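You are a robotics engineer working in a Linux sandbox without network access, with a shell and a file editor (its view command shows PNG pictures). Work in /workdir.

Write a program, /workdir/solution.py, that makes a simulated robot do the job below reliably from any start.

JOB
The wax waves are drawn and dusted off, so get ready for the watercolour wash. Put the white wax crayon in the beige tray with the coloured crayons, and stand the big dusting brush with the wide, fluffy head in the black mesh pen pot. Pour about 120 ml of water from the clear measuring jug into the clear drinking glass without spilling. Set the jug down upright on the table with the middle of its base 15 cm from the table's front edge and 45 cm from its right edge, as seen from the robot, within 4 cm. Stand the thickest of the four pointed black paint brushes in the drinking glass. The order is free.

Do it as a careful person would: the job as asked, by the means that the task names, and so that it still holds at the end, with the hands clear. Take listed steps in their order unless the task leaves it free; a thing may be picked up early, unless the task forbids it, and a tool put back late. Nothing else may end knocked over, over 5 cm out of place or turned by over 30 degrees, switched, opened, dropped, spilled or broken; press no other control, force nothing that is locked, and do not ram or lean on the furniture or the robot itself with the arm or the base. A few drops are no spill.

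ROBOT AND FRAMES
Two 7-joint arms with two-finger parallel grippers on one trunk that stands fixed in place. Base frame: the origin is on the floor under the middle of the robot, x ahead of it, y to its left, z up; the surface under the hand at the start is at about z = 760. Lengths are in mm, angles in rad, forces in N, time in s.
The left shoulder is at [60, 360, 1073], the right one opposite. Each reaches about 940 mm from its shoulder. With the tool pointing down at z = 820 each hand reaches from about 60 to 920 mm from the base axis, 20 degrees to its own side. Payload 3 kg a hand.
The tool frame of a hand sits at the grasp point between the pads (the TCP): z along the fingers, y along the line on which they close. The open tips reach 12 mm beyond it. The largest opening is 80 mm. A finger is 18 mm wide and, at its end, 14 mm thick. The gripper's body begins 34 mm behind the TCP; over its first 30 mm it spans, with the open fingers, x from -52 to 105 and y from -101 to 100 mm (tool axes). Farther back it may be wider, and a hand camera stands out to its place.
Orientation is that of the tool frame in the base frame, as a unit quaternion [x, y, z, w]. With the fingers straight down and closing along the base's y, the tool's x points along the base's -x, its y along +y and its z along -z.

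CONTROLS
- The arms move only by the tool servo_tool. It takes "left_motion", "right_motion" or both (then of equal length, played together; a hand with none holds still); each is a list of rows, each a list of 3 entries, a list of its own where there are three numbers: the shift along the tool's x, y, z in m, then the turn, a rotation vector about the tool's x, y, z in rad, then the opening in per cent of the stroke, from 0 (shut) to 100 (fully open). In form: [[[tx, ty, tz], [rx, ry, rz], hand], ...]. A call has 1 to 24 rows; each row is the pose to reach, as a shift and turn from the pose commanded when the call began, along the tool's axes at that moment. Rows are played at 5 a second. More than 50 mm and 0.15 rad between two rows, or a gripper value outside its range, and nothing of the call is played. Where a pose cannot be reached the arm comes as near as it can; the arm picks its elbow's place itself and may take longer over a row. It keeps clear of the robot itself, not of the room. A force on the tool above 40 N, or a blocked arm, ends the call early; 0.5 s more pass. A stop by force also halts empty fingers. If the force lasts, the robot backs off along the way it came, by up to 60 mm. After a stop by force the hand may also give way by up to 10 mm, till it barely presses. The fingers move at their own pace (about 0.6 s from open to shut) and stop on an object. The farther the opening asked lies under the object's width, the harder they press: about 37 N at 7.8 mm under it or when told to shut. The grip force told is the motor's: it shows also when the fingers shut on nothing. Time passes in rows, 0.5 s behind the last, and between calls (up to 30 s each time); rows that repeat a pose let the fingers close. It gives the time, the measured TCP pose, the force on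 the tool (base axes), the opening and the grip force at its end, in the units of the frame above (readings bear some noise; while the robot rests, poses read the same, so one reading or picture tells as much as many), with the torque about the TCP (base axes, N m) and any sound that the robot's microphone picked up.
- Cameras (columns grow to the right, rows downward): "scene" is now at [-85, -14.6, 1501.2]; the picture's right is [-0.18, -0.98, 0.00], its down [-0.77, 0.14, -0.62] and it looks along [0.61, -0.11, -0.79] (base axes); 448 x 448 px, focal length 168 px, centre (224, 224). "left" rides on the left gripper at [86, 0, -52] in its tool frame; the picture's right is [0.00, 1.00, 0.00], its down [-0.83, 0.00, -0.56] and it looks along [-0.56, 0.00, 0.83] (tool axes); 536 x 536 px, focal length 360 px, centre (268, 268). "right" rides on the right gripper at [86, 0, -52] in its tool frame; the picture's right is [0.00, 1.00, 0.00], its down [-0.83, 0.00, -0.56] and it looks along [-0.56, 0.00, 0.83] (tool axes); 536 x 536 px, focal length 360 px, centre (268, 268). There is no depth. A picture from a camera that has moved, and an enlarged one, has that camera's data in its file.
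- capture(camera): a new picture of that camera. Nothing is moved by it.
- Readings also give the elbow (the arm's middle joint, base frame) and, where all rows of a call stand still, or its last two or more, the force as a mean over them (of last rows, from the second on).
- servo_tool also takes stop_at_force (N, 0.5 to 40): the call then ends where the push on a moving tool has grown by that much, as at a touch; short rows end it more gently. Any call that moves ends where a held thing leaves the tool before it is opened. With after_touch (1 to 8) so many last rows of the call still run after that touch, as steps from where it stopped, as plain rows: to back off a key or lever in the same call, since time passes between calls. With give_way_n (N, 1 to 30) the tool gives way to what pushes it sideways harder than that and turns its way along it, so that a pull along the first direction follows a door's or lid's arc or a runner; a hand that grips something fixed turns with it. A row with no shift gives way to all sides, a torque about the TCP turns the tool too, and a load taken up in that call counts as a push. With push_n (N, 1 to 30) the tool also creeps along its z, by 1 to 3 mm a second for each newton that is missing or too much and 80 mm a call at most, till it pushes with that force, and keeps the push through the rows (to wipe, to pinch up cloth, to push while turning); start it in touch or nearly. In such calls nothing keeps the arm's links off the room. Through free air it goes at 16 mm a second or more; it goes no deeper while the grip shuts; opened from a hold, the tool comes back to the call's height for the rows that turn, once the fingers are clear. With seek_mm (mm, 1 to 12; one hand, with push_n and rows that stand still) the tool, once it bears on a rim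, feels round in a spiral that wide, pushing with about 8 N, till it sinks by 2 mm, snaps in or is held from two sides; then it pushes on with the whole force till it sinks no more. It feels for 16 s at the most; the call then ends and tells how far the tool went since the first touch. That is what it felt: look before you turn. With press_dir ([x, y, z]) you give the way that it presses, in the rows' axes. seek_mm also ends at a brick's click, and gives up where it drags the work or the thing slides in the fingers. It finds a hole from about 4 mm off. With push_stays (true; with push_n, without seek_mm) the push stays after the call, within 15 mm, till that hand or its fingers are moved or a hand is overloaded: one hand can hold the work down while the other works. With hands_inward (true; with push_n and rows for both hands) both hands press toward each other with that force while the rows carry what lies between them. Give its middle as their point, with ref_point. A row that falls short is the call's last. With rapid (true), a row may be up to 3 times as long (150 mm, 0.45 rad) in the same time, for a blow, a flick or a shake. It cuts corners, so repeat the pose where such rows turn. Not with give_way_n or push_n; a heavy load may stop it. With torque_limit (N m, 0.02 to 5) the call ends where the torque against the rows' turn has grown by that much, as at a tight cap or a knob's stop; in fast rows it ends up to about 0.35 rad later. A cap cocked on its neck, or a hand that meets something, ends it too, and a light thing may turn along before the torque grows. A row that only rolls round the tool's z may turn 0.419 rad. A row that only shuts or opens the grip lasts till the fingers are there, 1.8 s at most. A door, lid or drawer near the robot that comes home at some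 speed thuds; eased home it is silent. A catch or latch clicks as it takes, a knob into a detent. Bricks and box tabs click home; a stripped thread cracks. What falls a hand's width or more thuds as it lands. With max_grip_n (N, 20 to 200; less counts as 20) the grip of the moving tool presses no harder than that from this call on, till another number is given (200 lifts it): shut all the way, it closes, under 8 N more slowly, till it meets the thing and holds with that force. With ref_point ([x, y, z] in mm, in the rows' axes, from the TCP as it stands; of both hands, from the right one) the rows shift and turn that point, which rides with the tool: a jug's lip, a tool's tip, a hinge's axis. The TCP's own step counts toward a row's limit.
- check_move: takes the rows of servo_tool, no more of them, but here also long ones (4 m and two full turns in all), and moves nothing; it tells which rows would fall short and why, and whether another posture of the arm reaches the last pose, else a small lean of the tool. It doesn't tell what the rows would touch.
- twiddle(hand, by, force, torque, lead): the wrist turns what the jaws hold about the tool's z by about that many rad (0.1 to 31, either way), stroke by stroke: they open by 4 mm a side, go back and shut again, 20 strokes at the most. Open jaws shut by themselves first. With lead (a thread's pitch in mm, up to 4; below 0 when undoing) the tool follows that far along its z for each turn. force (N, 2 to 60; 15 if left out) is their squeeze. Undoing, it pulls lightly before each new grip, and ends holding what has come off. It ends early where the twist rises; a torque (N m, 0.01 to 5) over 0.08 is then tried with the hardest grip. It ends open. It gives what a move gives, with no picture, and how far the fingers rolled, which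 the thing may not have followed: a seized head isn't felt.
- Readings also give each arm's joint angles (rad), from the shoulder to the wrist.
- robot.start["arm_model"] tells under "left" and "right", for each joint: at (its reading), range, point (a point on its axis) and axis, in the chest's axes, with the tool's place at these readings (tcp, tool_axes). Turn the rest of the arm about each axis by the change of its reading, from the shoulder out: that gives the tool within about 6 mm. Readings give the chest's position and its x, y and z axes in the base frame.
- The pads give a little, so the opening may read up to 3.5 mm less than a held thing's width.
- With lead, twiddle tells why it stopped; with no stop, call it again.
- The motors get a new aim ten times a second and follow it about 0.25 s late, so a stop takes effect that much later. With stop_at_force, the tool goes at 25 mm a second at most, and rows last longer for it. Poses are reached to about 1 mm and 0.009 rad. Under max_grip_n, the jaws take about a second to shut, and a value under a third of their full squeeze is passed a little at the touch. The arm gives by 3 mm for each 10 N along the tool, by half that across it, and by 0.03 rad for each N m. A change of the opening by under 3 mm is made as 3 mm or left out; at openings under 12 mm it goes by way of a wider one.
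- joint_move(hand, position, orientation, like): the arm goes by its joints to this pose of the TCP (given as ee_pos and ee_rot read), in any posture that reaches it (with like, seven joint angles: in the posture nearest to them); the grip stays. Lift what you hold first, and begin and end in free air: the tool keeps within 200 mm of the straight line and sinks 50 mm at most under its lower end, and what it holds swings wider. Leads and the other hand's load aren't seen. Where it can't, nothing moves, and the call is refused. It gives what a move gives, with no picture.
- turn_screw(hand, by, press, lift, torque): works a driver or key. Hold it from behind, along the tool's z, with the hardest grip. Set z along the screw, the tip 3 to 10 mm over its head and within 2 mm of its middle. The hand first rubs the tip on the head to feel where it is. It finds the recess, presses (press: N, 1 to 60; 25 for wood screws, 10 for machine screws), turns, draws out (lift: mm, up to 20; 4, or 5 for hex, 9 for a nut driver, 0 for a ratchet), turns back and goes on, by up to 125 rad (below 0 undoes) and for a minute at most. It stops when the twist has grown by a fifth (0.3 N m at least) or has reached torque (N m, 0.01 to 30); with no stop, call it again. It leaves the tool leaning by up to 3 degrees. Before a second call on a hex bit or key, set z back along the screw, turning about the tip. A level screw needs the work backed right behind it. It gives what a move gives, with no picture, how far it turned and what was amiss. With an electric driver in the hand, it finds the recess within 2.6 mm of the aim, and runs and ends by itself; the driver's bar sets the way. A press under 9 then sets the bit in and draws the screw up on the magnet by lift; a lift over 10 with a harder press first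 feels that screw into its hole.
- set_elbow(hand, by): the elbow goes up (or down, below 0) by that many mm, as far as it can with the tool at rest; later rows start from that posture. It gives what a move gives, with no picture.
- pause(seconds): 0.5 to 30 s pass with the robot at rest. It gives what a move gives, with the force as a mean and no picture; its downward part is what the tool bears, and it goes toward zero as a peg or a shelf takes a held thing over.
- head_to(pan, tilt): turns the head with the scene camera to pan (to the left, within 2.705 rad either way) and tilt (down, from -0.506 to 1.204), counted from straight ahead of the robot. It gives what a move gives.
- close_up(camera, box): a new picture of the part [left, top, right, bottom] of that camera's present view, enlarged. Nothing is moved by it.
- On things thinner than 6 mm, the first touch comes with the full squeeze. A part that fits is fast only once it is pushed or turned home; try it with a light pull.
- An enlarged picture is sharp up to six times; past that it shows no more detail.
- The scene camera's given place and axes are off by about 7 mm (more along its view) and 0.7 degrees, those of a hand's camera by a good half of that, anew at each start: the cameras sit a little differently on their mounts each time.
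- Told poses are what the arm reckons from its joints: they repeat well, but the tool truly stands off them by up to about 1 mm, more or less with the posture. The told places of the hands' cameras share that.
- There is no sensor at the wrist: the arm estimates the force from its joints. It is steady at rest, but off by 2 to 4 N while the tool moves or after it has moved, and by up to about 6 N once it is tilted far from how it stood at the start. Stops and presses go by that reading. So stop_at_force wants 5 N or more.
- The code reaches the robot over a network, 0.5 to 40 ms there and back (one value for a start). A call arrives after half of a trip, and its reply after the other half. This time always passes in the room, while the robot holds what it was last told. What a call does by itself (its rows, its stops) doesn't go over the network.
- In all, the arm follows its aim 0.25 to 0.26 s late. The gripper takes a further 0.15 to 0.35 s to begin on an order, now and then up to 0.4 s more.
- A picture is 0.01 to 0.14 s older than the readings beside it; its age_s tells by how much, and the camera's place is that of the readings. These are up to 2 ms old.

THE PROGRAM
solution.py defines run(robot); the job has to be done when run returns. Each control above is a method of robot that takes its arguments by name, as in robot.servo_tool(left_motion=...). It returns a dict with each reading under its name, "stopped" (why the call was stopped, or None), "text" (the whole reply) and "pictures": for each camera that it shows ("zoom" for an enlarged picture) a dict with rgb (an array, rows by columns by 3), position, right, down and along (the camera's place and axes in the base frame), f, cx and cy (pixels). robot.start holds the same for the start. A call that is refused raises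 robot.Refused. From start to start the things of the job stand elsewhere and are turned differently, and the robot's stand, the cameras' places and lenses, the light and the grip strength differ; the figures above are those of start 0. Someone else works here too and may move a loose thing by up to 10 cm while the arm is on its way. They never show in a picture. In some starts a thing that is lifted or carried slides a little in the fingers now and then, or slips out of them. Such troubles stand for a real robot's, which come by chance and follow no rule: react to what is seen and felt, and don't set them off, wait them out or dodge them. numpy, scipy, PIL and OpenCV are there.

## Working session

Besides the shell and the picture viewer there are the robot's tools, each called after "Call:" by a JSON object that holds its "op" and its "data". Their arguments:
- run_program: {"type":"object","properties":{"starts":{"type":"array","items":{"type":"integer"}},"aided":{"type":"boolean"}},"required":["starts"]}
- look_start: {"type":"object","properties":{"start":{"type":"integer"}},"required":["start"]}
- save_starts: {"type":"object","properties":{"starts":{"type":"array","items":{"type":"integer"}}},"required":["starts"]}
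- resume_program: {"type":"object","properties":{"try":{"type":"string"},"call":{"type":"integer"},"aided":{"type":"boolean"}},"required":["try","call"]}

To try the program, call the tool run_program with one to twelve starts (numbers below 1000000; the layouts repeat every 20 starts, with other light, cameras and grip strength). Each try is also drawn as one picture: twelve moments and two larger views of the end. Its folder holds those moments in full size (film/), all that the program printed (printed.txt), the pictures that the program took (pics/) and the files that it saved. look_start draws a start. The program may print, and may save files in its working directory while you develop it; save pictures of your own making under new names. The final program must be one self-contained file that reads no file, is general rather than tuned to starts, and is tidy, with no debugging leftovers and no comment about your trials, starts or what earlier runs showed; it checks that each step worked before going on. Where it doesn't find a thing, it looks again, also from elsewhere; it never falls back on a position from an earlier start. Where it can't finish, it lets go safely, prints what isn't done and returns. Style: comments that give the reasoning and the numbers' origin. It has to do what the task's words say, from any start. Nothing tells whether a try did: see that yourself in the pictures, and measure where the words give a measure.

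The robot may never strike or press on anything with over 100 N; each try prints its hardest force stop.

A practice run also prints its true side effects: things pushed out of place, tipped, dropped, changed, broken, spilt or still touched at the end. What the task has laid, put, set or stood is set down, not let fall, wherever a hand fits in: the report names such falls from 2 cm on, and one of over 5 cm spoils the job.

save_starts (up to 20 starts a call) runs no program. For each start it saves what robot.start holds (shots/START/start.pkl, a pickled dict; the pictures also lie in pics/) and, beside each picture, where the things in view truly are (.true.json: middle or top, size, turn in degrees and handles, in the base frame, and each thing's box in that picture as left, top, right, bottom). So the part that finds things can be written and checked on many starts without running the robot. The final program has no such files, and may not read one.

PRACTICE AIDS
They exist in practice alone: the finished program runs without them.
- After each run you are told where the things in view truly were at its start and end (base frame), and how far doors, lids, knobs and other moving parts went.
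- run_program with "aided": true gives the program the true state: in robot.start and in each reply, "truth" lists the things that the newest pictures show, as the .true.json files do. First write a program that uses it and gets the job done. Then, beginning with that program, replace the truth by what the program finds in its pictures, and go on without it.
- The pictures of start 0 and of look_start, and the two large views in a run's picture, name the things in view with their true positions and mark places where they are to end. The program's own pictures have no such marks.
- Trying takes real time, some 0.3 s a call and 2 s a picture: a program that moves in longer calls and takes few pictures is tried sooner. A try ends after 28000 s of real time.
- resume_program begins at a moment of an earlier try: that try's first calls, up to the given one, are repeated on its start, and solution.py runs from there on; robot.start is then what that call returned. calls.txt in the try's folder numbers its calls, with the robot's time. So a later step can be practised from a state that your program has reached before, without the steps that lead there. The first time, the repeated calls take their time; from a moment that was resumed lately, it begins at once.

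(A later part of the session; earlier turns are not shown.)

Call:
{"op": "run_program", "data": {"starts": [5,13,19,7,17], "aided": true}}

```text
start 5: the program ran to its end; ended at 86 s after 55 calls; force stops 0; side effects: none; picture: runs/010_start5/film.png
truly, at the start (base frame, mm): white wax crayon middle [786.0, 5.0, 768.0], turned 93.0 degrees; crayon tray top [447.0, 237.0, 762.0], turned 66.0 degrees; soft dusting brush middle [362.0, 15.0, 770.0], turned 104.0 degrees; pen pot top [590.0, 240.0, 764.0], turned -90.0 degrees; measuring jug middle [413.0, -336.0, 832.0], turned -39.0 degrees; brush glass middle [481.0, -13.0, 806.0], turned 151.0 degrees; front of the craft table top [455.0, -50.0, 760.0], turned -90.0 degrees; thick paint brush middle [603.0, -34.0, 766.0], turned 75.0 degrees; pen pot middle [590.0, 240.0, 809.0], turned -90.0 degrees; green wax crayon middle [440.0, 220.0, 766.0], turned 156.0 degrees; blue wax crayon middle [435.0, 210.0, 766.0], turned 158.0 degrees; crayon tray middle [447.0, 237.0, 769.0], turned 66.0 degrees; red wax crayon middle [431.0, 199.0, 766.0], turned 156.0 degrees; orange wax crayon middle [426.0, 189.0, 766.0], turned 158.0 degrees; yellow wax crayon middle [421.0, 178.0, 766.0], turned 156.0 degrees; mixing flap middle [668.0, -221.0, 771.0], turned to 180.0 degrees (shut 0.0, open 180.0)
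truly, at the end (base frame, mm): white wax crayon middle [786.0, 5.0, 768.0], turned 93.0 degrees; crayon tray top [447.0, 237.0, 762.0], turned 66.0 degrees; soft dusting brush middle [362.0, 15.0, 770.0], turned 104.0 degrees; pen pot top [590.0, 240.0, 764.0], turned -90.0 degrees; measuring jug middle [483.0, -361.0, 832.0], turned -40.0 degrees; brush glass middle [481.0, -13.0, 806.0], turned 151.0 degrees; front of the craft table top [455.0, -50.0, 760.0], turned -90.0 degrees; thick paint brush middle [603.0, -34.0, 766.0], turned 75.0 degrees; brush glass top [481.0, -13.0, 772.0], turned 151.0 degrees; green wax crayon middle [440.0, 220.0, 766.0], turned 156.0 degrees; pen pot middle [590.0, 240.0, 809.0], turned -90.0 degrees; crayon tray middle [447.0, 237.0, 769.0], turned 66.0 degrees; blue wax crayon middle [435.0, 210.0, 766.0], turned 158.0 degrees; red wax crayon middle [431.0, 199.0, 766.0], turned 156.0 degrees; orange wax crayon middle [426.0, 189.0, 766.0], turned 158.0 degrees; yellow wax crayon middle [421.0, 178.0, 766.0], turned 156.0 degrees
truly, parts that move: mixing flap turns from 0 (shut) to 180 (open) degrees: 180 at the start, 180 to 180 on the way, 180 at the end
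 shut ([414.0, -337.0, 833.0], -39.0, 0, 48.3, 29.7, 0.8) [-0.32591451  0.69116522 -0.3       ]
 lift ([416.0, -338.0, 875.0], -39.0, 1, 47.9, 28.7, -5.1)
 there ([593.0, -107.0, 924.0], -40.0, 3, 47.9, 28.4, -4.2)
59 ([577.0, -94.0, 919.0], -40.0, 63, 47.9, 27.6, -4.4) 28
66 ([573.0, -91.0, 926.0], -39.0, 70, 47.9, 28.1, -2.5) 199
73 ([568.0, -87.0, 934.0], -39.0, 77, 47.5, 27.3, -2.7) 452
[0.84, 0.25, 0.042, 2.159, -1.374, 1.367, 0.819] [0.667, -0.419, -0.534, 2.679, 0.545, 0.747, -1.71]
STOP stopped in row 4 (right hand): the force on the tool changed by as much as was asked; the commanded pose now lies on the row's line, as far along as the tool got
([483.0, -361.0, 833.0], -40.0, 0, 47.5, 27.9, 2.4) [ 531.7 -400.5  882.9]

start 13: the program ran to its end; ended at 85 s after 55 calls; force stops 0; side effects: none; picture: runs/010_start13/film.png
truly, at the start (base frame, mm): white wax crayon middle [736.0, 105.0, 768.0], turned 93.0 degrees; crayon tray top [466.0, 173.0, 762.0], turned -73.0 degrees; soft dusting brush middle [301.0, 0.0, 770.0], turned -92.0 degrees; pen pot top [529.0, 367.0, 764.0], turned -15.0 degrees; measuring jug middle [368.0, -256.0, 832.0], turned 30.0 degrees; brush glass middle [445.0, -42.0, 806.0], turned -22.0 degrees; front of the craft table top [405.0, 50.0, 760.0], turned -90.0 degrees; thick paint brush middle [581.0, 114.0, 766.0], turned -89.0 degrees; pen pot middle [529.0, 367.0, 809.0], turned -15.0 degrees; yellow wax crayon middle [448.0, 234.0, 766.0], turned 17.0 degrees; orange wax crayon middle [451.0, 223.0, 766.0], turned 18.0 degrees; red wax crayon middle [454.0, 212.0, 766.0], turned 17.0 degrees; blue wax crayon middle [458.0, 201.0, 766.0], turned 18.0 degrees; green wax crayon middle [461.0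, 190.0, 766.0], turned 17.0 degrees; crayon tray middle [466.0, 173.0, 769.0], turned -73.0 degrees; fine paint brush middle [672.0, 273.0, 763.0], turned 4.0 degrees
truly, at the end (base frame, mm): white wax crayon middle [736.0, 105.0, 768.0], turned 93.0 degrees; crayon tray top [466.0, 173.0, 762.0], turned -73.0 degrees; soft dusting brush middle [301.0, 0.0, 770.0], turned -92.0 degrees; measuring jug middle [434.0, -260.0, 832.0], turned -31.0 degrees; brush glass middle [445.0, -42.0, 806.0], turned -22.0 degrees; front of the craft table top [405.0, 50.0, 760.0], turned -90.0 degrees; thick paint brush middle [581.0, 114.0, 766.0], turned -89.0 degrees; brush glass top [445.0, -42.0, 772.0], turned -22.0 degrees; crayon tray middle [466.0, 173.0, 769.0], turned -73.0 degrees; roll of paper tape middle [595.0, -460.0, 766.0], turned -90.0 degrees; brown paint pan middle [655.0, -177.0, 766.0], turned -101.0 degrees; mixing flap middle [618.0, -121.0, 771.0], turned to 180.0 degrees (shut 0.0, open 180.0); pen pot middle [529.0, 367.0, 809.0], turned -15.0 degrees; dark indigo paint pan middle [658.0, -161.0, 766.0], turned -101.0 degrees; pink paint pan middle [661.0, -145.0, 766.0], turned -101.0 degrees; dark green paint pan middle [690.0, -182.0, 766.0], turned -101.0 degrees
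truly, parts that move: mixing flap turns from 0 (shut) to 180 (open) degrees: 180 at the start, 180 to 180 on the way, 180 at the end; watercolour tin lid turns from 0 (shut) to 180 (open) degrees: 180 at the start, 180 to 180 on the way, 180 at the end
 shut ([370.0, -255.0, 833.0], 31.0, 1, 48.4, 22.3, 2.4) [ 0.54136146 -0.45        0.4       ]
 lift ([371.0, -254.0, 877.0], 31.0, 0, 48.2, 22.6, -5.8)
 there ([558.0, -136.0, 919.0], -35.0, 4, 47.2, 19.8, -3.6)
59 ([542.0, -123.0, 918.0], -28.0, 63, 47.2, 20.3, -0.7) 32
66 ([538.0, -119.0, 925.0], -25.0, 70, 47.2, 20.6, -1.3) 206
73 ([533.0, -115.0, 935.0], -19.0, 77, 47.2, 19.7, 1.5) 461
[0.817, 0.14, 0.082, 2.309, -1.365, 1.372, 0.864] [0.674, -0.52, -0.45, 2.787, 0.539, 0.691, -1.627]
SHORT right (np.float64(3.1705079380762182), np.float64(0.018638979522622137)) t: 81.2
left_ee_pos: [422.7, 209.5, 1016.9]
left_ee_rot: [0.646, 0.705, -0.195, 0.216]
left_ft_force: [-0.2, -0.3, -0.2]
left_wrist_torque: [0.02, 0.04, -0.21]
left_opening: 80.0
left_finger_force: 0.1
left_joint angles: [0.674, -0.52, -0.45, 2.787, 0.539, 0.691, -1.628]
left_elbow: [10.1, 445.9, 13
STOP stopped in row 3 (right hand): the force on the tool changed by as much as was asked; the commanded pose now lies on the row's line, as far along as the tool got
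([434.0, -260.0, 833.0], -31.0, 0, 46.4, 22.7, 0.3) [ 482.  -300.6  887.4]

start 19: the program ran to its end; ended at 85 s after 55 calls; force stops 0; side effects: none; picture: runs/010_start19/film.png
truly, at the start (base frame, mm): white wax crayon middle [786.0, 105.0, 768.0], turned 93.0 degrees; crayon tray top [496.0, 224.0, 762.0], turned -65.0 degrees; soft dusting brush middle [356.0, 186.0, 770.0], turned -84.0 degrees; pen pot top [578.0, 380.0, 764.0], turned 104.0 degrees; measuring jug middle [410.0, -315.0, 832.0], turned -61.0 degrees; brush glass middle [472.0, 51.0, 806.0], turned -135.0 degrees; front of the craft table top [455.0, 50.0, 760.0], turned -90.0 degrees; thick paint brush middle [641.0, 19.0, 766.0], turned 91.0 degrees; green wax crayon middle [488.0, 240.0, 766.0], turned 25.0 degrees; blue wax crayon middle [484.0, 251.0, 766.0], turned 26.0 degrees; red wax crayon middle [479.0, 261.0, 766.0], turned 25.0 degrees; orange wax crayon middle [474.0, 272.0, 766.0], turned 26.0 degrees; crayon tray middle [496.0, 224.0, 769.0], turned -65.0 degrees; yellow wax crayon middle [469.0, 282.0, 766.0], turned 25.0 degrees; pen pot middle [578.0, 380.0, 809.0], turned 104.0 degrees; mixing flap middle [668.0, -121.0, 771.0], turned to 180.0 degrees (shut 0.0, open 180.0)
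truly, at the end (base frame, mm): white wax crayon middle [786.0, 105.0, 768.0], turned 93.0 degrees; crayon tray top [496.0, 224.0, 762.0], turned -65.0 degrees; soft dusting brush middle [356.0, 186.0, 770.0], turned -84.0 degrees; pen pot top [578.0, 380.0, 764.0], turned 104.0 degrees; measuring jug middle [485.0, -264.0, 832.0], turned -40.0 degrees; brush glass middle [472.0, 51.0, 806.0], turned -135.0 degrees; front of the craft table top [455.0, 50.0, 760.0], turned -90.0 degrees; thick paint brush middle [641.0, 19.0, 766.0], turned 91.0 degrees; brush glass top [472.0, 51.0, 772.0], turned -135.0 degrees; red wax crayon middle [479.0, 261.0, 766.0], turned 25.0 degrees; blue wax crayon middle [484.0, 251.0, 766.0], turned 26.0 degrees; green wax crayon middle [488.0, 240.0, 766.0], turned 25.0 degrees; pen pot middle [578.0, 380.0, 809.0], turned 104.0 degrees; roll of paper tape middle [645.0, -460.0, 766.0], turned -90.0 degrees; crayon tray middle [496.0, 224.0, 769.0], turned -65.0 degrees; brown paint pan middle [705.0, -177.0, 766.0], turned -101.0 degrees
truly, parts that move: mixing flap turns from 0 (shut) to 180 (open) degrees: 180 at the start, 180 to 180 on the way, 180 at the end
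 shut ([412.0, -317.0, 833.0], -61.0, 1, 48.6, 22.4, 0.4) [ 0.82977949 -0.08702889 -0.5       ]
 lift ([412.0, -318.0, 874.0], -61.0, 2, 48.0, 20.9, -5.8)
 there ([583.0, -41.0, 928.0], -40.0, 2, 48.0, 21.5, -4.2)
59 ([562.0, -25.0, 922.0], -40.0, 61, 47.9, 21.1, -7.5) 19
66 ([558.0, -21.0, 928.0], -40.0, 68, 47.9, 21.2, -7.2) 170
73 ([553.0, -16.0, 936.0], -41.0, 75, 47.9, 21.5, -7.5) 407
[1.072, 0.361, -0.113, 1.991, -1.258, 1.395, 0.764] [0.55, -0.473, -0.604, 2.693, 0.445, 0.846, -1.787]
STOP stopped in row 4 (right hand): the force on the tool changed by as much as was asked; the commanded pose now lies on the row's line, as far along as the tool got
([483.0, -262.0, 835.0], -40.0, 2, 47.9, 21.0, -2.6) [ 529.7 -300.6  884.1]

start 7: the program ran to its end; ended at 100 s after 58 calls; force stops 0; side effects: none; picture: runs/010_start7/film.png
truly, at the start (base frame, mm): white wax crayon middle [736.0, 155.0, 768.0], turned 93.0 degrees; crayon tray top [468.0, 276.0, 762.0], turned -99.0 degrees; soft dusting brush middle [297.0, 120.0, 770.0], turned -84.0 degrees; pen pot top [529.0, 434.0, 764.0], turned 86.0 degrees; measuring jug middle [384.0, -183.0, 832.0], turned 170.0 degrees; brush glass middle [443.0, 85.0, 806.0], turned -166.0 degrees; front of the craft table top [405.0, 100.0, 760.0], turned -90.0 degrees; thick paint brush middle [569.0, 70.0, 766.0], turned -105.0 degrees; pen pot middle [529.0, 434.0, 809.0], turned 86.0 degrees; yellow wax crayon middle [478.0, 339.0, 766.0], turned -9.0 degrees; orange wax crayon middle [476.0, 328.0, 766.0], turned -8.0 degrees; red wax crayon middle [474.0, 316.0, 766.0], turned -9.0 degrees; blue wax crayon middle [473.0, 305.0, 766.0], turned -8.0 degrees; fine paint brush middle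 [672.0, 323.0, 763.0], turned 4.0 degrees; green wax crayon middle [471.0, 294.0, 766.0], turned -9.0 degrees; medium paint brush middle [701.0, 334.0, 765.0], turned 0.0 degrees
truly, at the end (base frame, mm): white wax crayon middle [736.0, 155.0, 768.0], turned 93.0 degrees; crayon tray top [468.0, 276.0, 762.0], turned -99.0 degrees; soft dusting brush middle [297.0, 120.0, 770.0], turned -84.0 degrees; pen pot top [529.0, 434.0, 764.0], turned 86.0 degrees; measuring jug middle [436.0, -214.0, 832.0], turned -34.0 degrees; brush glass middle [443.0, 85.0, 806.0], turned -166.0 degrees; front of the craft table top [405.0, 100.0, 760.0], turned -90.0 degrees; thick paint brush middle [569.0, 70.0, 766.0], turned -105.0 degrees; brush glass top [443.0, 85.0, 772.0], turned -166.0 degrees; orange wax crayon middle [476.0, 328.0, 766.0], turned -8.0 degrees; red wax crayon middle [474.0, 316.0, 766.0], turned -9.0 degrees; yellow wax crayon middle [478.0, 339.0, 766.0], turned -9.0 degrees; blue wax crayon middle [473.0, 305.0, 766.0], turned -8.0 degrees; green wax crayon middle [471.0, 294.0, 766.0], turned -9.0 degrees; pen pot middle [529.0, 434.0, 809.0], turned 86.0 degrees; crayon tray middle [468.0, 276.0, 769.0], turned -99.0 degrees
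truly, parts that move: mixing flap turns from 0 (shut) to 180 (open) degrees: 180 at the start, 180 to 180 on the way, 180 at the end
 shut ([382.0, -183.0, 833.0], 170.0, 0, 48.2, 38.6, -2.0) [0.22010007 0.19969254 0.1       ]
 lift ([381.0, -183.0, 876.0], 171.0, 0, 48.2, 37.8, -5.9)
 there ([554.0, -7.0, 932.0], -39.0, 1, 48.0, 37.1, -3.0)
59 ([531.0, 11.0, 922.0], -39.0, 59, 48.0, 37.3, -3.4) 19
66 ([527.0, 14.0, 928.0], -39.0, 67, 48.0, 37.0, -3.9) 189
73 ([525.0, 17.0, 936.0], -27.0, 75, 47.6, 34.4, -3.5) 451
[2.169, 1.112, -1.37, 2.028, -0.253, 0.901, 0.232] [0.368, -0.55, -0.539, 2.754, 0.405, 0.92, -1.843]
STOP stopped in row 2 (right hand): the force on the tool changed by as much as was asked; the commanded pose now lies on the row's line, as far along as the tool got
([434.0, -212.0, 835.0], -34.0, 3, 47.0, 32.6, -1.9) [ 480.2 -251.9  886.6]

start 17: the program ran to its end; ended at 90 s after 56 calls; force stops 0; side effects: none; picture: runs/010_start17/film.png
truly, at the start (base frame, mm): white wax crayon middle [786.0, 5.0, 768.0], turned 93.0 degrees; crayon tray top [452.0, 254.0, 762.0], turned 2.0 degrees; soft dusting brush middle [380.0, 30.0, 770.0], turned -90.0 degrees; pen pot top [589.0, 326.0, 764.0], turned 83.0 degrees; measuring jug middle [429.0, -416.0, 832.0], turned 177.0 degrees; brush glass middle [525.0, -96.0, 806.0], turned 101.0 degrees; front of the craft table top [455.0, -50.0, 760.0], turned -90.0 degrees; thick paint brush middle [588.0, 108.0, 766.0], turned -88.0 degrees; brush glass top [525.0, -96.0, 772.0], turned 101.0 degrees; green wax crayon middle [434.0, 253.0, 766.0], turned 92.0 degrees; crayon tray middle [452.0, 254.0, 769.0], turned 2.0 degrees; pen pot middle [589.0, 326.0, 809.0], turned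 83.0 degrees; blue wax crayon middle [423.0, 253.0, 766.0], turned 94.0 degrees; red wax crayon middle [411.0, 252.0, 766.0], turned 92.0 degrees; orange wax crayon middle [400.0, 252.0, 766.0], turned 94.0 degrees; yellow wax crayon middle [388.0, 251.0, 766.0], turned 92.0 degrees
truly, at the end (base frame, mm): white wax crayon middle [786.0, 5.0, 768.0], turned 93.0 degrees; crayon tray top [452.0, 254.0, 762.0], turned 2.0 degrees; soft dusting brush middle [380.0, 30.0, 770.0], turned -90.0 degrees; pen pot top [589.0, 326.0, 764.0], turned 83.0 degrees; measuring jug middle [487.0, -366.0, 832.0], turned -40.0 degrees; brush glass middle [525.0, -96.0, 806.0], turned 101.0 degrees; front of the craft table top [455.0, -50.0, 760.0], turned -90.0 degrees; thick paint brush middle [588.0, 108.0, 766.0], turned -88.0 degrees; brush glass top [525.0, -96.0, 772.0], turned 101.0 degrees; roll of paper tape middle [645.0, -560.0, 766.0], turned -90.0 degrees; green wax crayon middle [434.0, 253.0, 766.0], turned 92.0 degrees; crayon tray middle [452.0, 254.0, 769.0], turned 2.0 degrees; brown paint pan middle [705.0, -277.0, 766.0], turned -101.0 degrees; blue wax crayon middle [423.0, 253.0, 766.0], turned 94.0 degrees; red wax crayon middle [411.0, 252.0, 766.0], turned 92.0 degrees; mixing flap middle [668.0, -221.0, 771.0], turned to 180.0 degrees (shut 0.0, open 180.0)
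truly, parts that move: mixing flap turns from 0 (shut) to 180 (open) degrees: 180 at the start, 180 to 180 on the way, 180 at the end; watercolour tin lid turns from 0 (shut) to 180 (open) degrees: 180 at the start, 180 to 180 on the way, 180 at the end
 shut ([427.0, -416.0, 833.0], 177.0, 0, 48.6, 21.9, -0.6) [-0.48839501 -0.27566918 -0.9       ]
 lift ([426.0, -415.0, 877.0], 177.0, 1, 48.3, 21.3, -4.8)
 there ([637.0, -190.0, 929.0], -41.0, 2, 47.9, 20.6, -3.8)
59 ([614.0, -171.0, 922.0], -41.0, 60, 47.9, 20.6, -3.9) 18
66 ([610.0, -166.0, 929.0], -40.0, 68, 47.9, 20.5, -3.1) 183
73 ([604.0, -162.0, 935.0], -41.0, 74, 47.9, 20.7, -3.8) 435
[0.6, 0.178, 0.082, 2.257, -1.52, 1.227, 0.824] [0.642, -0.183, -0.323, 2.494, 0.766, 0.726, -1.726]
STOP stopped in row 3 (right hand): the force on the tool changed by as much as was asked; the commanded pose now lies on the row's line, as far along as the tool got
([484.0, -363.0, 836.0], -40.0, 3, 47.9, 20.3, -2.6) [ 530.5 -401.5  884.7]
```

```bash
cd /workdir; ls; ls dev runs; cat dev/lib0.py
```

```text
dev
pics
runs
shots
solution.py
start0
dev:
e1.py
e2.py
e3.py
e4.py
e5.py
e6.py
e7.py
lib0.py
mont.py
rect.py

runs:
002_start0
003_start0
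004_start1
005_start5
006_start5
007_start20
007_start21
007_start22
007_start23
008_start24
008_start25
008_start26
008_start27
008_start28
008_start29
008_start30
008_start31
008_start32
008_start34
008_start36
008_start38
009_start13
009_start19
009_start9
010_start13
010_start17
010_start19
010_start5
010_start7
import numpy as np, cv2, pickle, os, time
from scipy.spatial.transform import Rotation as Rot
CAM_AT=np.array([86.,0,-52])
CAM_AX=np.array([[0,1,0],[-.8275,0,-.5615],[-.5615,0,.8275]]).T  # columns right, down, along in tool
def unit(v):
    v=np.asarray(v,float); return v/np.linalg.norm(v)
def rot(axis,a): return Rot.from_rotvec(unit(axis)*a).as_matrix()
Z=np.array([0,0,1.])
def hd(a): return np.array([np.cos(a),np.sin(a),0])
def down(xaz,lean=0.):
    """tool x toward azimuth xaz; lean>0: fingers point toward +x side (hand leans to -x side)"""
    x=hd(xaz); z=-Z; y=np.cross(z,x)
    return np.column_stack([x,y,z])@rot([0,1,0],lean)
def cam_pose(target,dist,az,el):
    """camera at azimuth az / elevation el from the target, hand above the camera's line"""
    al=-(hd(az)*np.cos(el)+Z*np.sin(el)); right=np.cross(hd(az),Z); dn=np.cross(al,right)
    R=np.column_stack([right,dn,al])@CAM_AX.T
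    U,_,V=np.linalg.svd(R);R=U@V
    return np.asarray(target,float)-al*dist-R@CAM_AT,R
class Bot:
    def __init__(s,robot):
        s.r=robot; s.s=robot.start; s.grip={'left':100,'right':100}; s.truth={}; s.note(robot.start); s.n=0
    def note(s,rep):
        if 'left_ee_pos' in rep: s.s=rep
        tr=rep.get('truth') or []
        if isinstance(tr,dict): tr=tr.get('things',[])
        for t in tr:
            if 'centre' in t or t['name'] not in s.truth or 'centre' not in s.truth[t['name']]: s.truth[t['name']]=t
        return rep
    def pose(s,h): return np.array(s.s[h+'_ee_pos']),Rot.from_quat(s.s[h+'_ee_rot']).as_matrix()
    def move(s,h,p=None,R=None,grip=None,step=40,turn=.12,hold=0,**kw):
        p0,R0=s.pose(h)
        p=p0 if p is None else np.asarray(p,float); R=R0 if R is None else R
        if grip is not None: s.grip[h]=grip
        rv=Rot.from_matrix(R0.T@R).as_rotvec()
        n=max(1,int(np.ceil(max(np.linalg.norm(p-p0)/step,np.linalg.norm(rv)/turn))))
        poses=[(p0+(p-p0)*k/n,R0@Rot.from_rotvec(rv*k/n).as_matrix()) for k in range(1,n+1)]
        return s.play(h,poses+[poses[-1]]*hold,**kw)
    def play(s,h,poses,**kw):
        p0,R0=s.pose(h)
        for i in range(0,len(poses),24):
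            rows=[[(R0.T@(p-p0)/1000).tolist(),Rot.from_matrix(R0.T@R).as_rotvec().tolist(),s.grip[h]] for p,R in poses[i:i+24]]
            rep=s.note(s.r.servo_tool(**{h+'_motion':rows},**kw))
            if rep['stopped']: print('STOP',rep['stopped']); return rep
            p0,R0=poses[min(i+23,len(poses)-1)]
        p,R=s.pose(h)
        e=np.linalg.norm(p-p0),np.linalg.norm(Rot.from_matrix(R0.T@R).as_rotvec())
        if e[0]>3 or e[1]>.03: print('SHORT',h,e,rep['text'][:300])
        return rep
    def jmove(s,h,p,R,like=None):
        kw={} if like is None else {'like':list(map(float,like))}
        try: return s.note(s.r.joint_move(hand=h,position=list(map(float,p)),orientation=Rot.from_matrix(R).as_quat().tolist(),**kw))
        except s.r.Refused as e: print('REFUSED',e)
    def snap(s,cam,name,box=None):
        rep=s.note(s.r.capture(camera=cam) if box is None else s.r.close_up(camera=cam,box=box))
        pic=rep['pictures'][cam if box is None else 'zoom']
        d=dict(pic); d['truth']=dict(s.truth); d['state']={k:v for k,v in s.s.items() if k not in('pictures','truth','text','arm_model')}
        pickle.dump(d,open(f'{s.n:02d}_{name}.pkl','wb')); s.n+=1
        return rep
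SIDE={'left':1,'right':-1}
def split(R):
    """R = swing @ down(yaw)"""
    ax=np.cross(-Z,R[:,2]); s=np.linalg.norm(ax)
    sw=ax/max(s,1e-9)*np.arctan2(s,-R[2,2])
    x=Rot.from_rotvec(-sw).apply(R[:,0])
    return sw,np.arctan2(x[1],x[0])
def near(a,ref): return ref+(a-ref+np.pi)%(2*np.pi)-np.pi
def travel(b,h,p,R,step=40,turn=.12,grip=None,**kw):
    p0,R0=b.pose(h); p=np.asarray(p,float); sg=SIDE[h]
    if grip is not None: b.grip[h]=grip
    az=lambda p,R:np.arctan2((p-207*R[:,2])[1]-360*sg,(p-207*R[:,2])[0]-60)
    s0,y0=split(R0); s1,y1=split(R)
    y0=near(y0,az(p0,R0)+np.pi+sg*b.s[h+'_joint angles'][6]); y1=near(y1,az(p,R)+np.pi-sg*np.pi/4)
    n=max(1,int(np.ceil(max(np.linalg.norm(p-p0)/step,(np.linalg.norm(s1-s0)+abs(y1-y0))/turn))))
    return b.play(h,[(p0+(p-p0)*t,Rot.from_rotvec(s0+(s1-s0)*t).as_matrix()@down(y0+(y1-y0)*t)) for t in np.arange(1,n+1)/n],**kw)
def zbox(b,h,c,half):
    p,R=b.pose(h); d=(R@CAM_AX).T@(np.asarray(c,float)-p-R@CAM_AT)
    u,v=268+359.6*d[:2]/d[2]; w=min(268,359.6*half/d[2])
    u=np.clip(u,w,536-w);v=np.clip(v,w,536-w)
    return [int(u-w),int(v-w),int(u-w)+int(2*w),int(v-w)+int(2*w)]
```

```bash
cd /workdir; cat dev/e5.py; echo -------; cat dev/e6.py; echo ------; cat dev/e7.py; echo -----; cat dev/rect.py; cat dev/mont.py
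```

```text
def over(x,y,z,xaz):
    R=down(np.radians(xaz),np.arctan2(.5615,.8275))
    return np.array([x,y,z])-R@CAM_AT,R
def run(robot):
    b=Bot(robot); D=np.radians; t0=time.time(); rng=np.random.default_rng()
    pickle.dump({k:robot.start['pictures'][k] for k in robot.start['pictures']},open('start.pkl','wb'))
    travel(b,'left',*over(470,330,1220,180)); t1=time.time(); b.snap('left','L1'); t2=time.time()
    travel(b,'right',*over(470,-130,1220,180)); b.snap('right','R1')
    travel(b,'right',*over(450,-350,1220,140)); b.snap('right','R2')
    travel(b,'right',[450,-440,1100],down(D(100))); b.snap('right','R3')
    travel(b,'left',*over(490,80,1220,215)); b.snap('left','L2')
    travel(b,'left',[470,230,1100],down(D(90))); b.snap('left','L3')
    t3=time.time()
    def look(h,name,z,tag,half=None):
        t=b.truth[name]; c=np.array(t.get('centre',t.get('top')))+rng.normal(0,5,3)
        travel(b,h,*over(c[0],c[1],z,180)); b.snap(h,tag,None if half is None else zbox(b,h,c,half))
    look('left','brush glass',1120,'glass',90)
    look('left','soft dusting brush',1100,'duster',130)
    look('left','crayon tray',1100,'tray',130)
    look('left','pen pot',1120,'pot',90)
    look('left','thick paint brush',1100,'brush',140)
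    c=np.array(b.truth['white wax crayon']['centre'])
    travel(b,'left',[c[0]-30,c[1],1000],down(np.pi)); b.snap('left','crayon',zbox(b,'left',c,100))
    travel(b,'left',[450,400,1100],down(np.pi))
    look('right','measuring jug',1200,'jug',150)
    print('times',round(t1-t0,1),round(t2-t1,1),round(t3-t0,1),round(time.time()-t0,1),time.strftime('%X'))
-------
def run(robot):
    b=Bot(robot); D=np.radians; h='left'
    def T(n):
        t=b.truth[n]; return t['centre'],t.get('yaw'),t.get('tilt'),t.get('foot_top_z'),b.s[h+'_opening'],b.s[h+'_finger_force']
    def xy(n):
        t=b.truth[n]; c=np.array(t.get('centre',t.get('top'))); c[2]=760; return c
    travel(b,'right',[400,-330,1080],down(D(270)))
    for name,cup,s,low,floor,rim,tag in (('white wax crayon',None,0,44,0,0,'c'),('thick paint brush','brush glass',-20,113,12,92,'p'),('soft dusting brush','pen pot',38,-99,4,98,'d')):
        al=D(25) if cup else 0
        for att in range(3):
            for d in (100,60):
                t=b.truth[name]; a=D(t['yaw']); c=np.array(t['centre'])
                R=down(a if low>0 else a+np.pi,al); g=c+hd(a)*s+Z*(s*.05 if tag=='d' else 0)
                zt=max(g[2]+2,(761 if cup else 764.7)+12*np.cos(al)+9*np.sin(al)); p=g-R[:,2]*(zt-g[2])/np.cos(al)
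                travel(b,h,p+Z*d,R,grip=60)
            b.snap(h,tag+'pre')
            b.move(h,p+Z*10,R,step=20); b.move(h,p,R,step=4,stop_at_force=8); b.move(h,grip=0,hold=5); print('shut',T(name),b.pose(h)[0]-p)
            b.move(h,p+Z*40,R,step=10); print('lift',T(name))
            if b.s[h+'_opening']>3: break
        b.snap(h,tag+'held')
        if not cup:
            b.move(h,p+Z*130,R)
            a2=D(b.truth['crayon tray']['yaw']); q=xy('crayon tray')+hd(a2)*29+Z*(zt-762); R2=down(a2+D(55))
            travel(b,h,q+Z*130,R2); b.snap(h,'cabove'); b.move(h,q+Z*12,R2); print(T(name)); b.move(h,q,R2,step=3,stop_at_force=8); b.move(h,grip=25,hold=4); b.move(h,q+Z*200,R2); print('end',T(name)); b.snap(h,'cdone')
            continue
        b.move(h,p+Z*260,R)
        e=D(24); up=-hd(a)*np.sign(low); Rs=np.column_stack([up,np.cross(Z,up),Z]); gp=Rs.T@(p-(c+hd(a)*low-Z*(5 if tag=='d' else 0))); gR=Rs.T@R
        Rf=rot(Z,D(-30 if tag=='p' else 20))@rot([0,1,0],e-np.pi/2)
        foot=lambda z:xy(cup)+Z*z
        travel(b,h,foot(rim+40)+Rf@gp,Rf@gR); print('above',T(name),foot(rim+40)+Rf[:,0]*abs(low))
        b.move(h,foot(rim+20)+Rf@gp,Rf@gR)
        b.snap(h,tag+'above'); b.snap('right',tag+'aboveR',zbox(b,'right',foot(150),190)); b.snap('scene',tag+'aboveS',[120,120,280,280])
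        b.move(h,foot(floor+15)+Rf@gp-Rf[:,0]*[5,5,0],Rf@gR,step=15); b.move(h,foot(floor-4)+Rf@gp-Rf[:,0]*[5,5,0],Rf@gR,step=2,stop_at_force=5); print('in',T(name),b.pose(h)[0]-foot(floor)-Rf@gp)
        b.move(h,grip=45,hold=6); print('open',T(name))
        p,R=b.pose(h); b.move(h,p-R[:,2]*60,step=15); b.move(h,p-R[:,2]*90+Z*110); b.note(robot.pause(seconds=8)); print('end',T(name),T(cup)[:3]); b.snap(h,tag+'done')
        b.snap('right',tag+'doneR',zbox(b,'right',foot(150),190))
------
def run(robot):
    b=Bot(robot); D=np.radians
    def J():
        j=b.truth['measuring jug']; return (j['centre'],j['yaw'],j['tilt'],b.s['right_opening'],b.s['right_finger_force'],b.s['right_ft_force'][2])
    travel(b,'left',[450,400,1100],down(np.pi))
    for att in range(3):
        for d in (100,60):
            j=b.truth['measuring jug']; a=D(j['yaw']); c=np.array(j['centre'])-14.5*hd(a); c[2]=760
            R=down(a-D(90)); p=c+hd(a)*79+Z*116
            travel(b,'right',p+Z*d,R,grip=100)
        b.snap('right','pre0')
        b.move('right',p,R,step=5,stop_at_force=8)
        b.move('right',grip=0,hold=5); print(' shut',J(),b.pose('right')[0]-p); b.snap('right','shut')
        Rj=rot(Z,a); gp=Rj.T@(p-c); gR=Rj.T@R
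        b.move('right',p+Z*45,R,step=8); print(' lift',J()); b.snap('right','held')
        if b.s['right_opening']>10: break
    b.move('right',p+Z*100,R,step=15)
    g=np.array(b.truth['brush glass']['centre']); g[2]=760
    travel(b,'left',*cam_pose(g+Z*110,380,D(95),D(22)))
    g=np.array(b.truth['brush glass']['centre']); g[2]=760
    A=D(-40); lip=np.array([-72,0,145.])
    def pose(t):
        Rj=rot(Z,A)@rot([0,1,0],-D(t))
        low=(Rj@(np.array([-51,0,0])-lip))[2]
        L=g+hd(A)*np.interp(t,[0,30,55],[55,35,6])+Z*max(92+np.interp(t,[40,55,70],[45,36,20]),np.interp(t,[0,50],[100,40])-low)
        o=L-Rj@lip
        return o+Rj@gp,Rj@gR
    travel(b,'right',*pose(0),step=15,turn=.06); print(' there',J())
    g=np.array(b.truth['brush glass']['centre']); g[2]=760
    b.play('right',[pose(t) for t in range(2,57,2)])
    b.snap('left','w056',zbox(b,'left',g+Z*115,140))
    t0=56; T=time.time()
    for t in [59,61,63,64,65,66,67,68,69,70,71,72,73]:
        b.play('right',[pose(x) for x in np.linspace(t0,t,4)[1:]]+[pose(t)]*8); t0=t
        b.snap('left',f'w{t:03d}',zbox(b,'left',g+Z*115,140))
        if t in (59,66,73): print(t,J(),round(time.time()-T))
    b.note(robot.pause(seconds=4)); b.snap('left',f'x{t:03d}',zbox(b,'left',g+Z*115,140))
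    print(b.s['right_joint angles'],b.s['left_joint angles'])
    b.snap('left','full');b.snap('right','own')
    b.play('right',[pose(t) for t in range(72,-1,-3)])
    b.snap('left','end',zbox(b,'left',g+Z*115,140)); b.snap('left','endz',zbox(b,'left',g+Z*50,70))
    f=np.array(b.truth['front of the craft table']['top']); goal=f+[15,-300,0]
    Rj=rot(Z,A)
    travel(b,'right',goal+Rj@gp+Z*100,Rj@gR,step=15)
    b.move('right',goal+Rj@gp+Z*10,Rj@gR,step=15)
    b.move('right',goal+Rj@gp-Z*5,Rj@gR,step=3,stop_at_force=6); print(J(),b.pose('right')[0])
    b.move('right',grip=100,hold=4); p,R=b.pose('right'); b.move('right',p-R[:,2]*60); b.snap('right','after')
-----
import numpy as np,cv2,pickle
def proj(p,P):
    d=np.asarray(P,float)-p['position'];z=d@p['along']
    return np.stack([p['cx']+p['f']*(d@p['right'])/z-.5,p['cy']+p['f']*(d@p['down'])/z-.5],-1)
def plane(p,o,eu,ev,ur,vr,sc,grid=10,gam=.7):
    us=np.arange(ur[0],ur[1],1/sc);vs=np.arange(vr[1],vr[0],-1/sc)
    U,V=np.meshgrid(us,vs)
    uv=proj(p,np.asarray(o,float)+U[...,None]*np.asarray(eu,float)+V[...,None]*np.asarray(ev,float)).astype('f')
    im=cv2.remap(p['rgb'],uv[...,0],uv[...,1],cv2.INTER_CUBIC)[:,:,::-1]
    im=(255*(im/255.)**gam).astype('u1').copy()
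    if grid:
      for u in range(int(np.ceil(ur[0]/grid))*grid,int(ur[1]),grid):
        for v in range(int(np.ceil(vr[0]/grid))*grid,int(vr[1]),grid):
            cv2.circle(im,(int((u-ur[0])*sc),int((vr[1]-v)*sc)),1 if (u%50 or v%50) else 3,(0,255,255),-1)
        if u%50==0: cv2.putText(im,str(u),(int((u-ur[0])*sc),12),0,.4,(0,255,0))
      for v in range(int(np.ceil(vr[0]/50))*50,int(vr[1]),50): cv2.putText(im,str(v),(0,int((vr[1]-v)*sc)),0,.4,(0,255,0))
    return im
def L(f): return pickle.load(open(f,'rb'))
def hd(a): return np.array([np.cos(a),np.sin(a),0])
import sys,cv2,numpy as np,pickle,glob
def load(f):
    if f.endswith('.pkl'): return pickle.load(open(f,'rb'))['rgb'][:,:,::-1].copy()
    return cv2.imread(f)
def mont(ims,cols,size=None,out='/tmp/m.png',labels=None):
    h,w=ims[0].shape[:2] if size is None else (size,size)
    ims=[cv2.resize(i,(w,h),interpolation=cv2.INTER_AREA if i.shape[0]>h else cv2.INTER_CUBIC) for i in ims]
    if labels:
        for i,l in zip(ims,labels): cv2.putText(i,l,(3,14),0,.45,(0,255,255),1)
    while len(ims)%cols: ims.append(ims[0]*0)
    cv2.imwrite(out,np.vstack([np.hstack(ims[i:i+cols]) for i in range(0,len(ims),cols)]))
if __name__=='__main__':
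    cols=int(sys.argv[1]);size=int(sys.argv[2]);fs=sys.argv[3:]
    flip=size<0
    mont([load(f)[::-1,::-1].copy() if flip else load(f) for f in fs],cols,abs(size),labels=[f.split('start')[-1][-28:] for f in fs])
```

```bash
cd /workdir; ls runs/010_start5; python dev/mont.py 4 400 $(ls runs/010_start5/*_w0*.pkl | tail -11) runs/010_start5/*_x073.pkl
```

```text
00_pre0.pkl
01_shut.pkl
02_held.pkl
03_w056.pkl
04_w059.pkl
05_w061.pkl
06_w063.pkl
07_w064.pkl
08_w065.pkl
09_w066.pkl
10_w067.pkl
11_w068.pkl
12_w069.pkl
13_w070.pkl
14_w071.pkl
15_w072.pkl
16_w073.pkl
17_x073.pkl
18_full.pkl
19_own.pkl
20_end.pkl
21_endz.pkl
22_after.pkl
calls.txt
film
film.png
pics
printed.txt
solution.py
```

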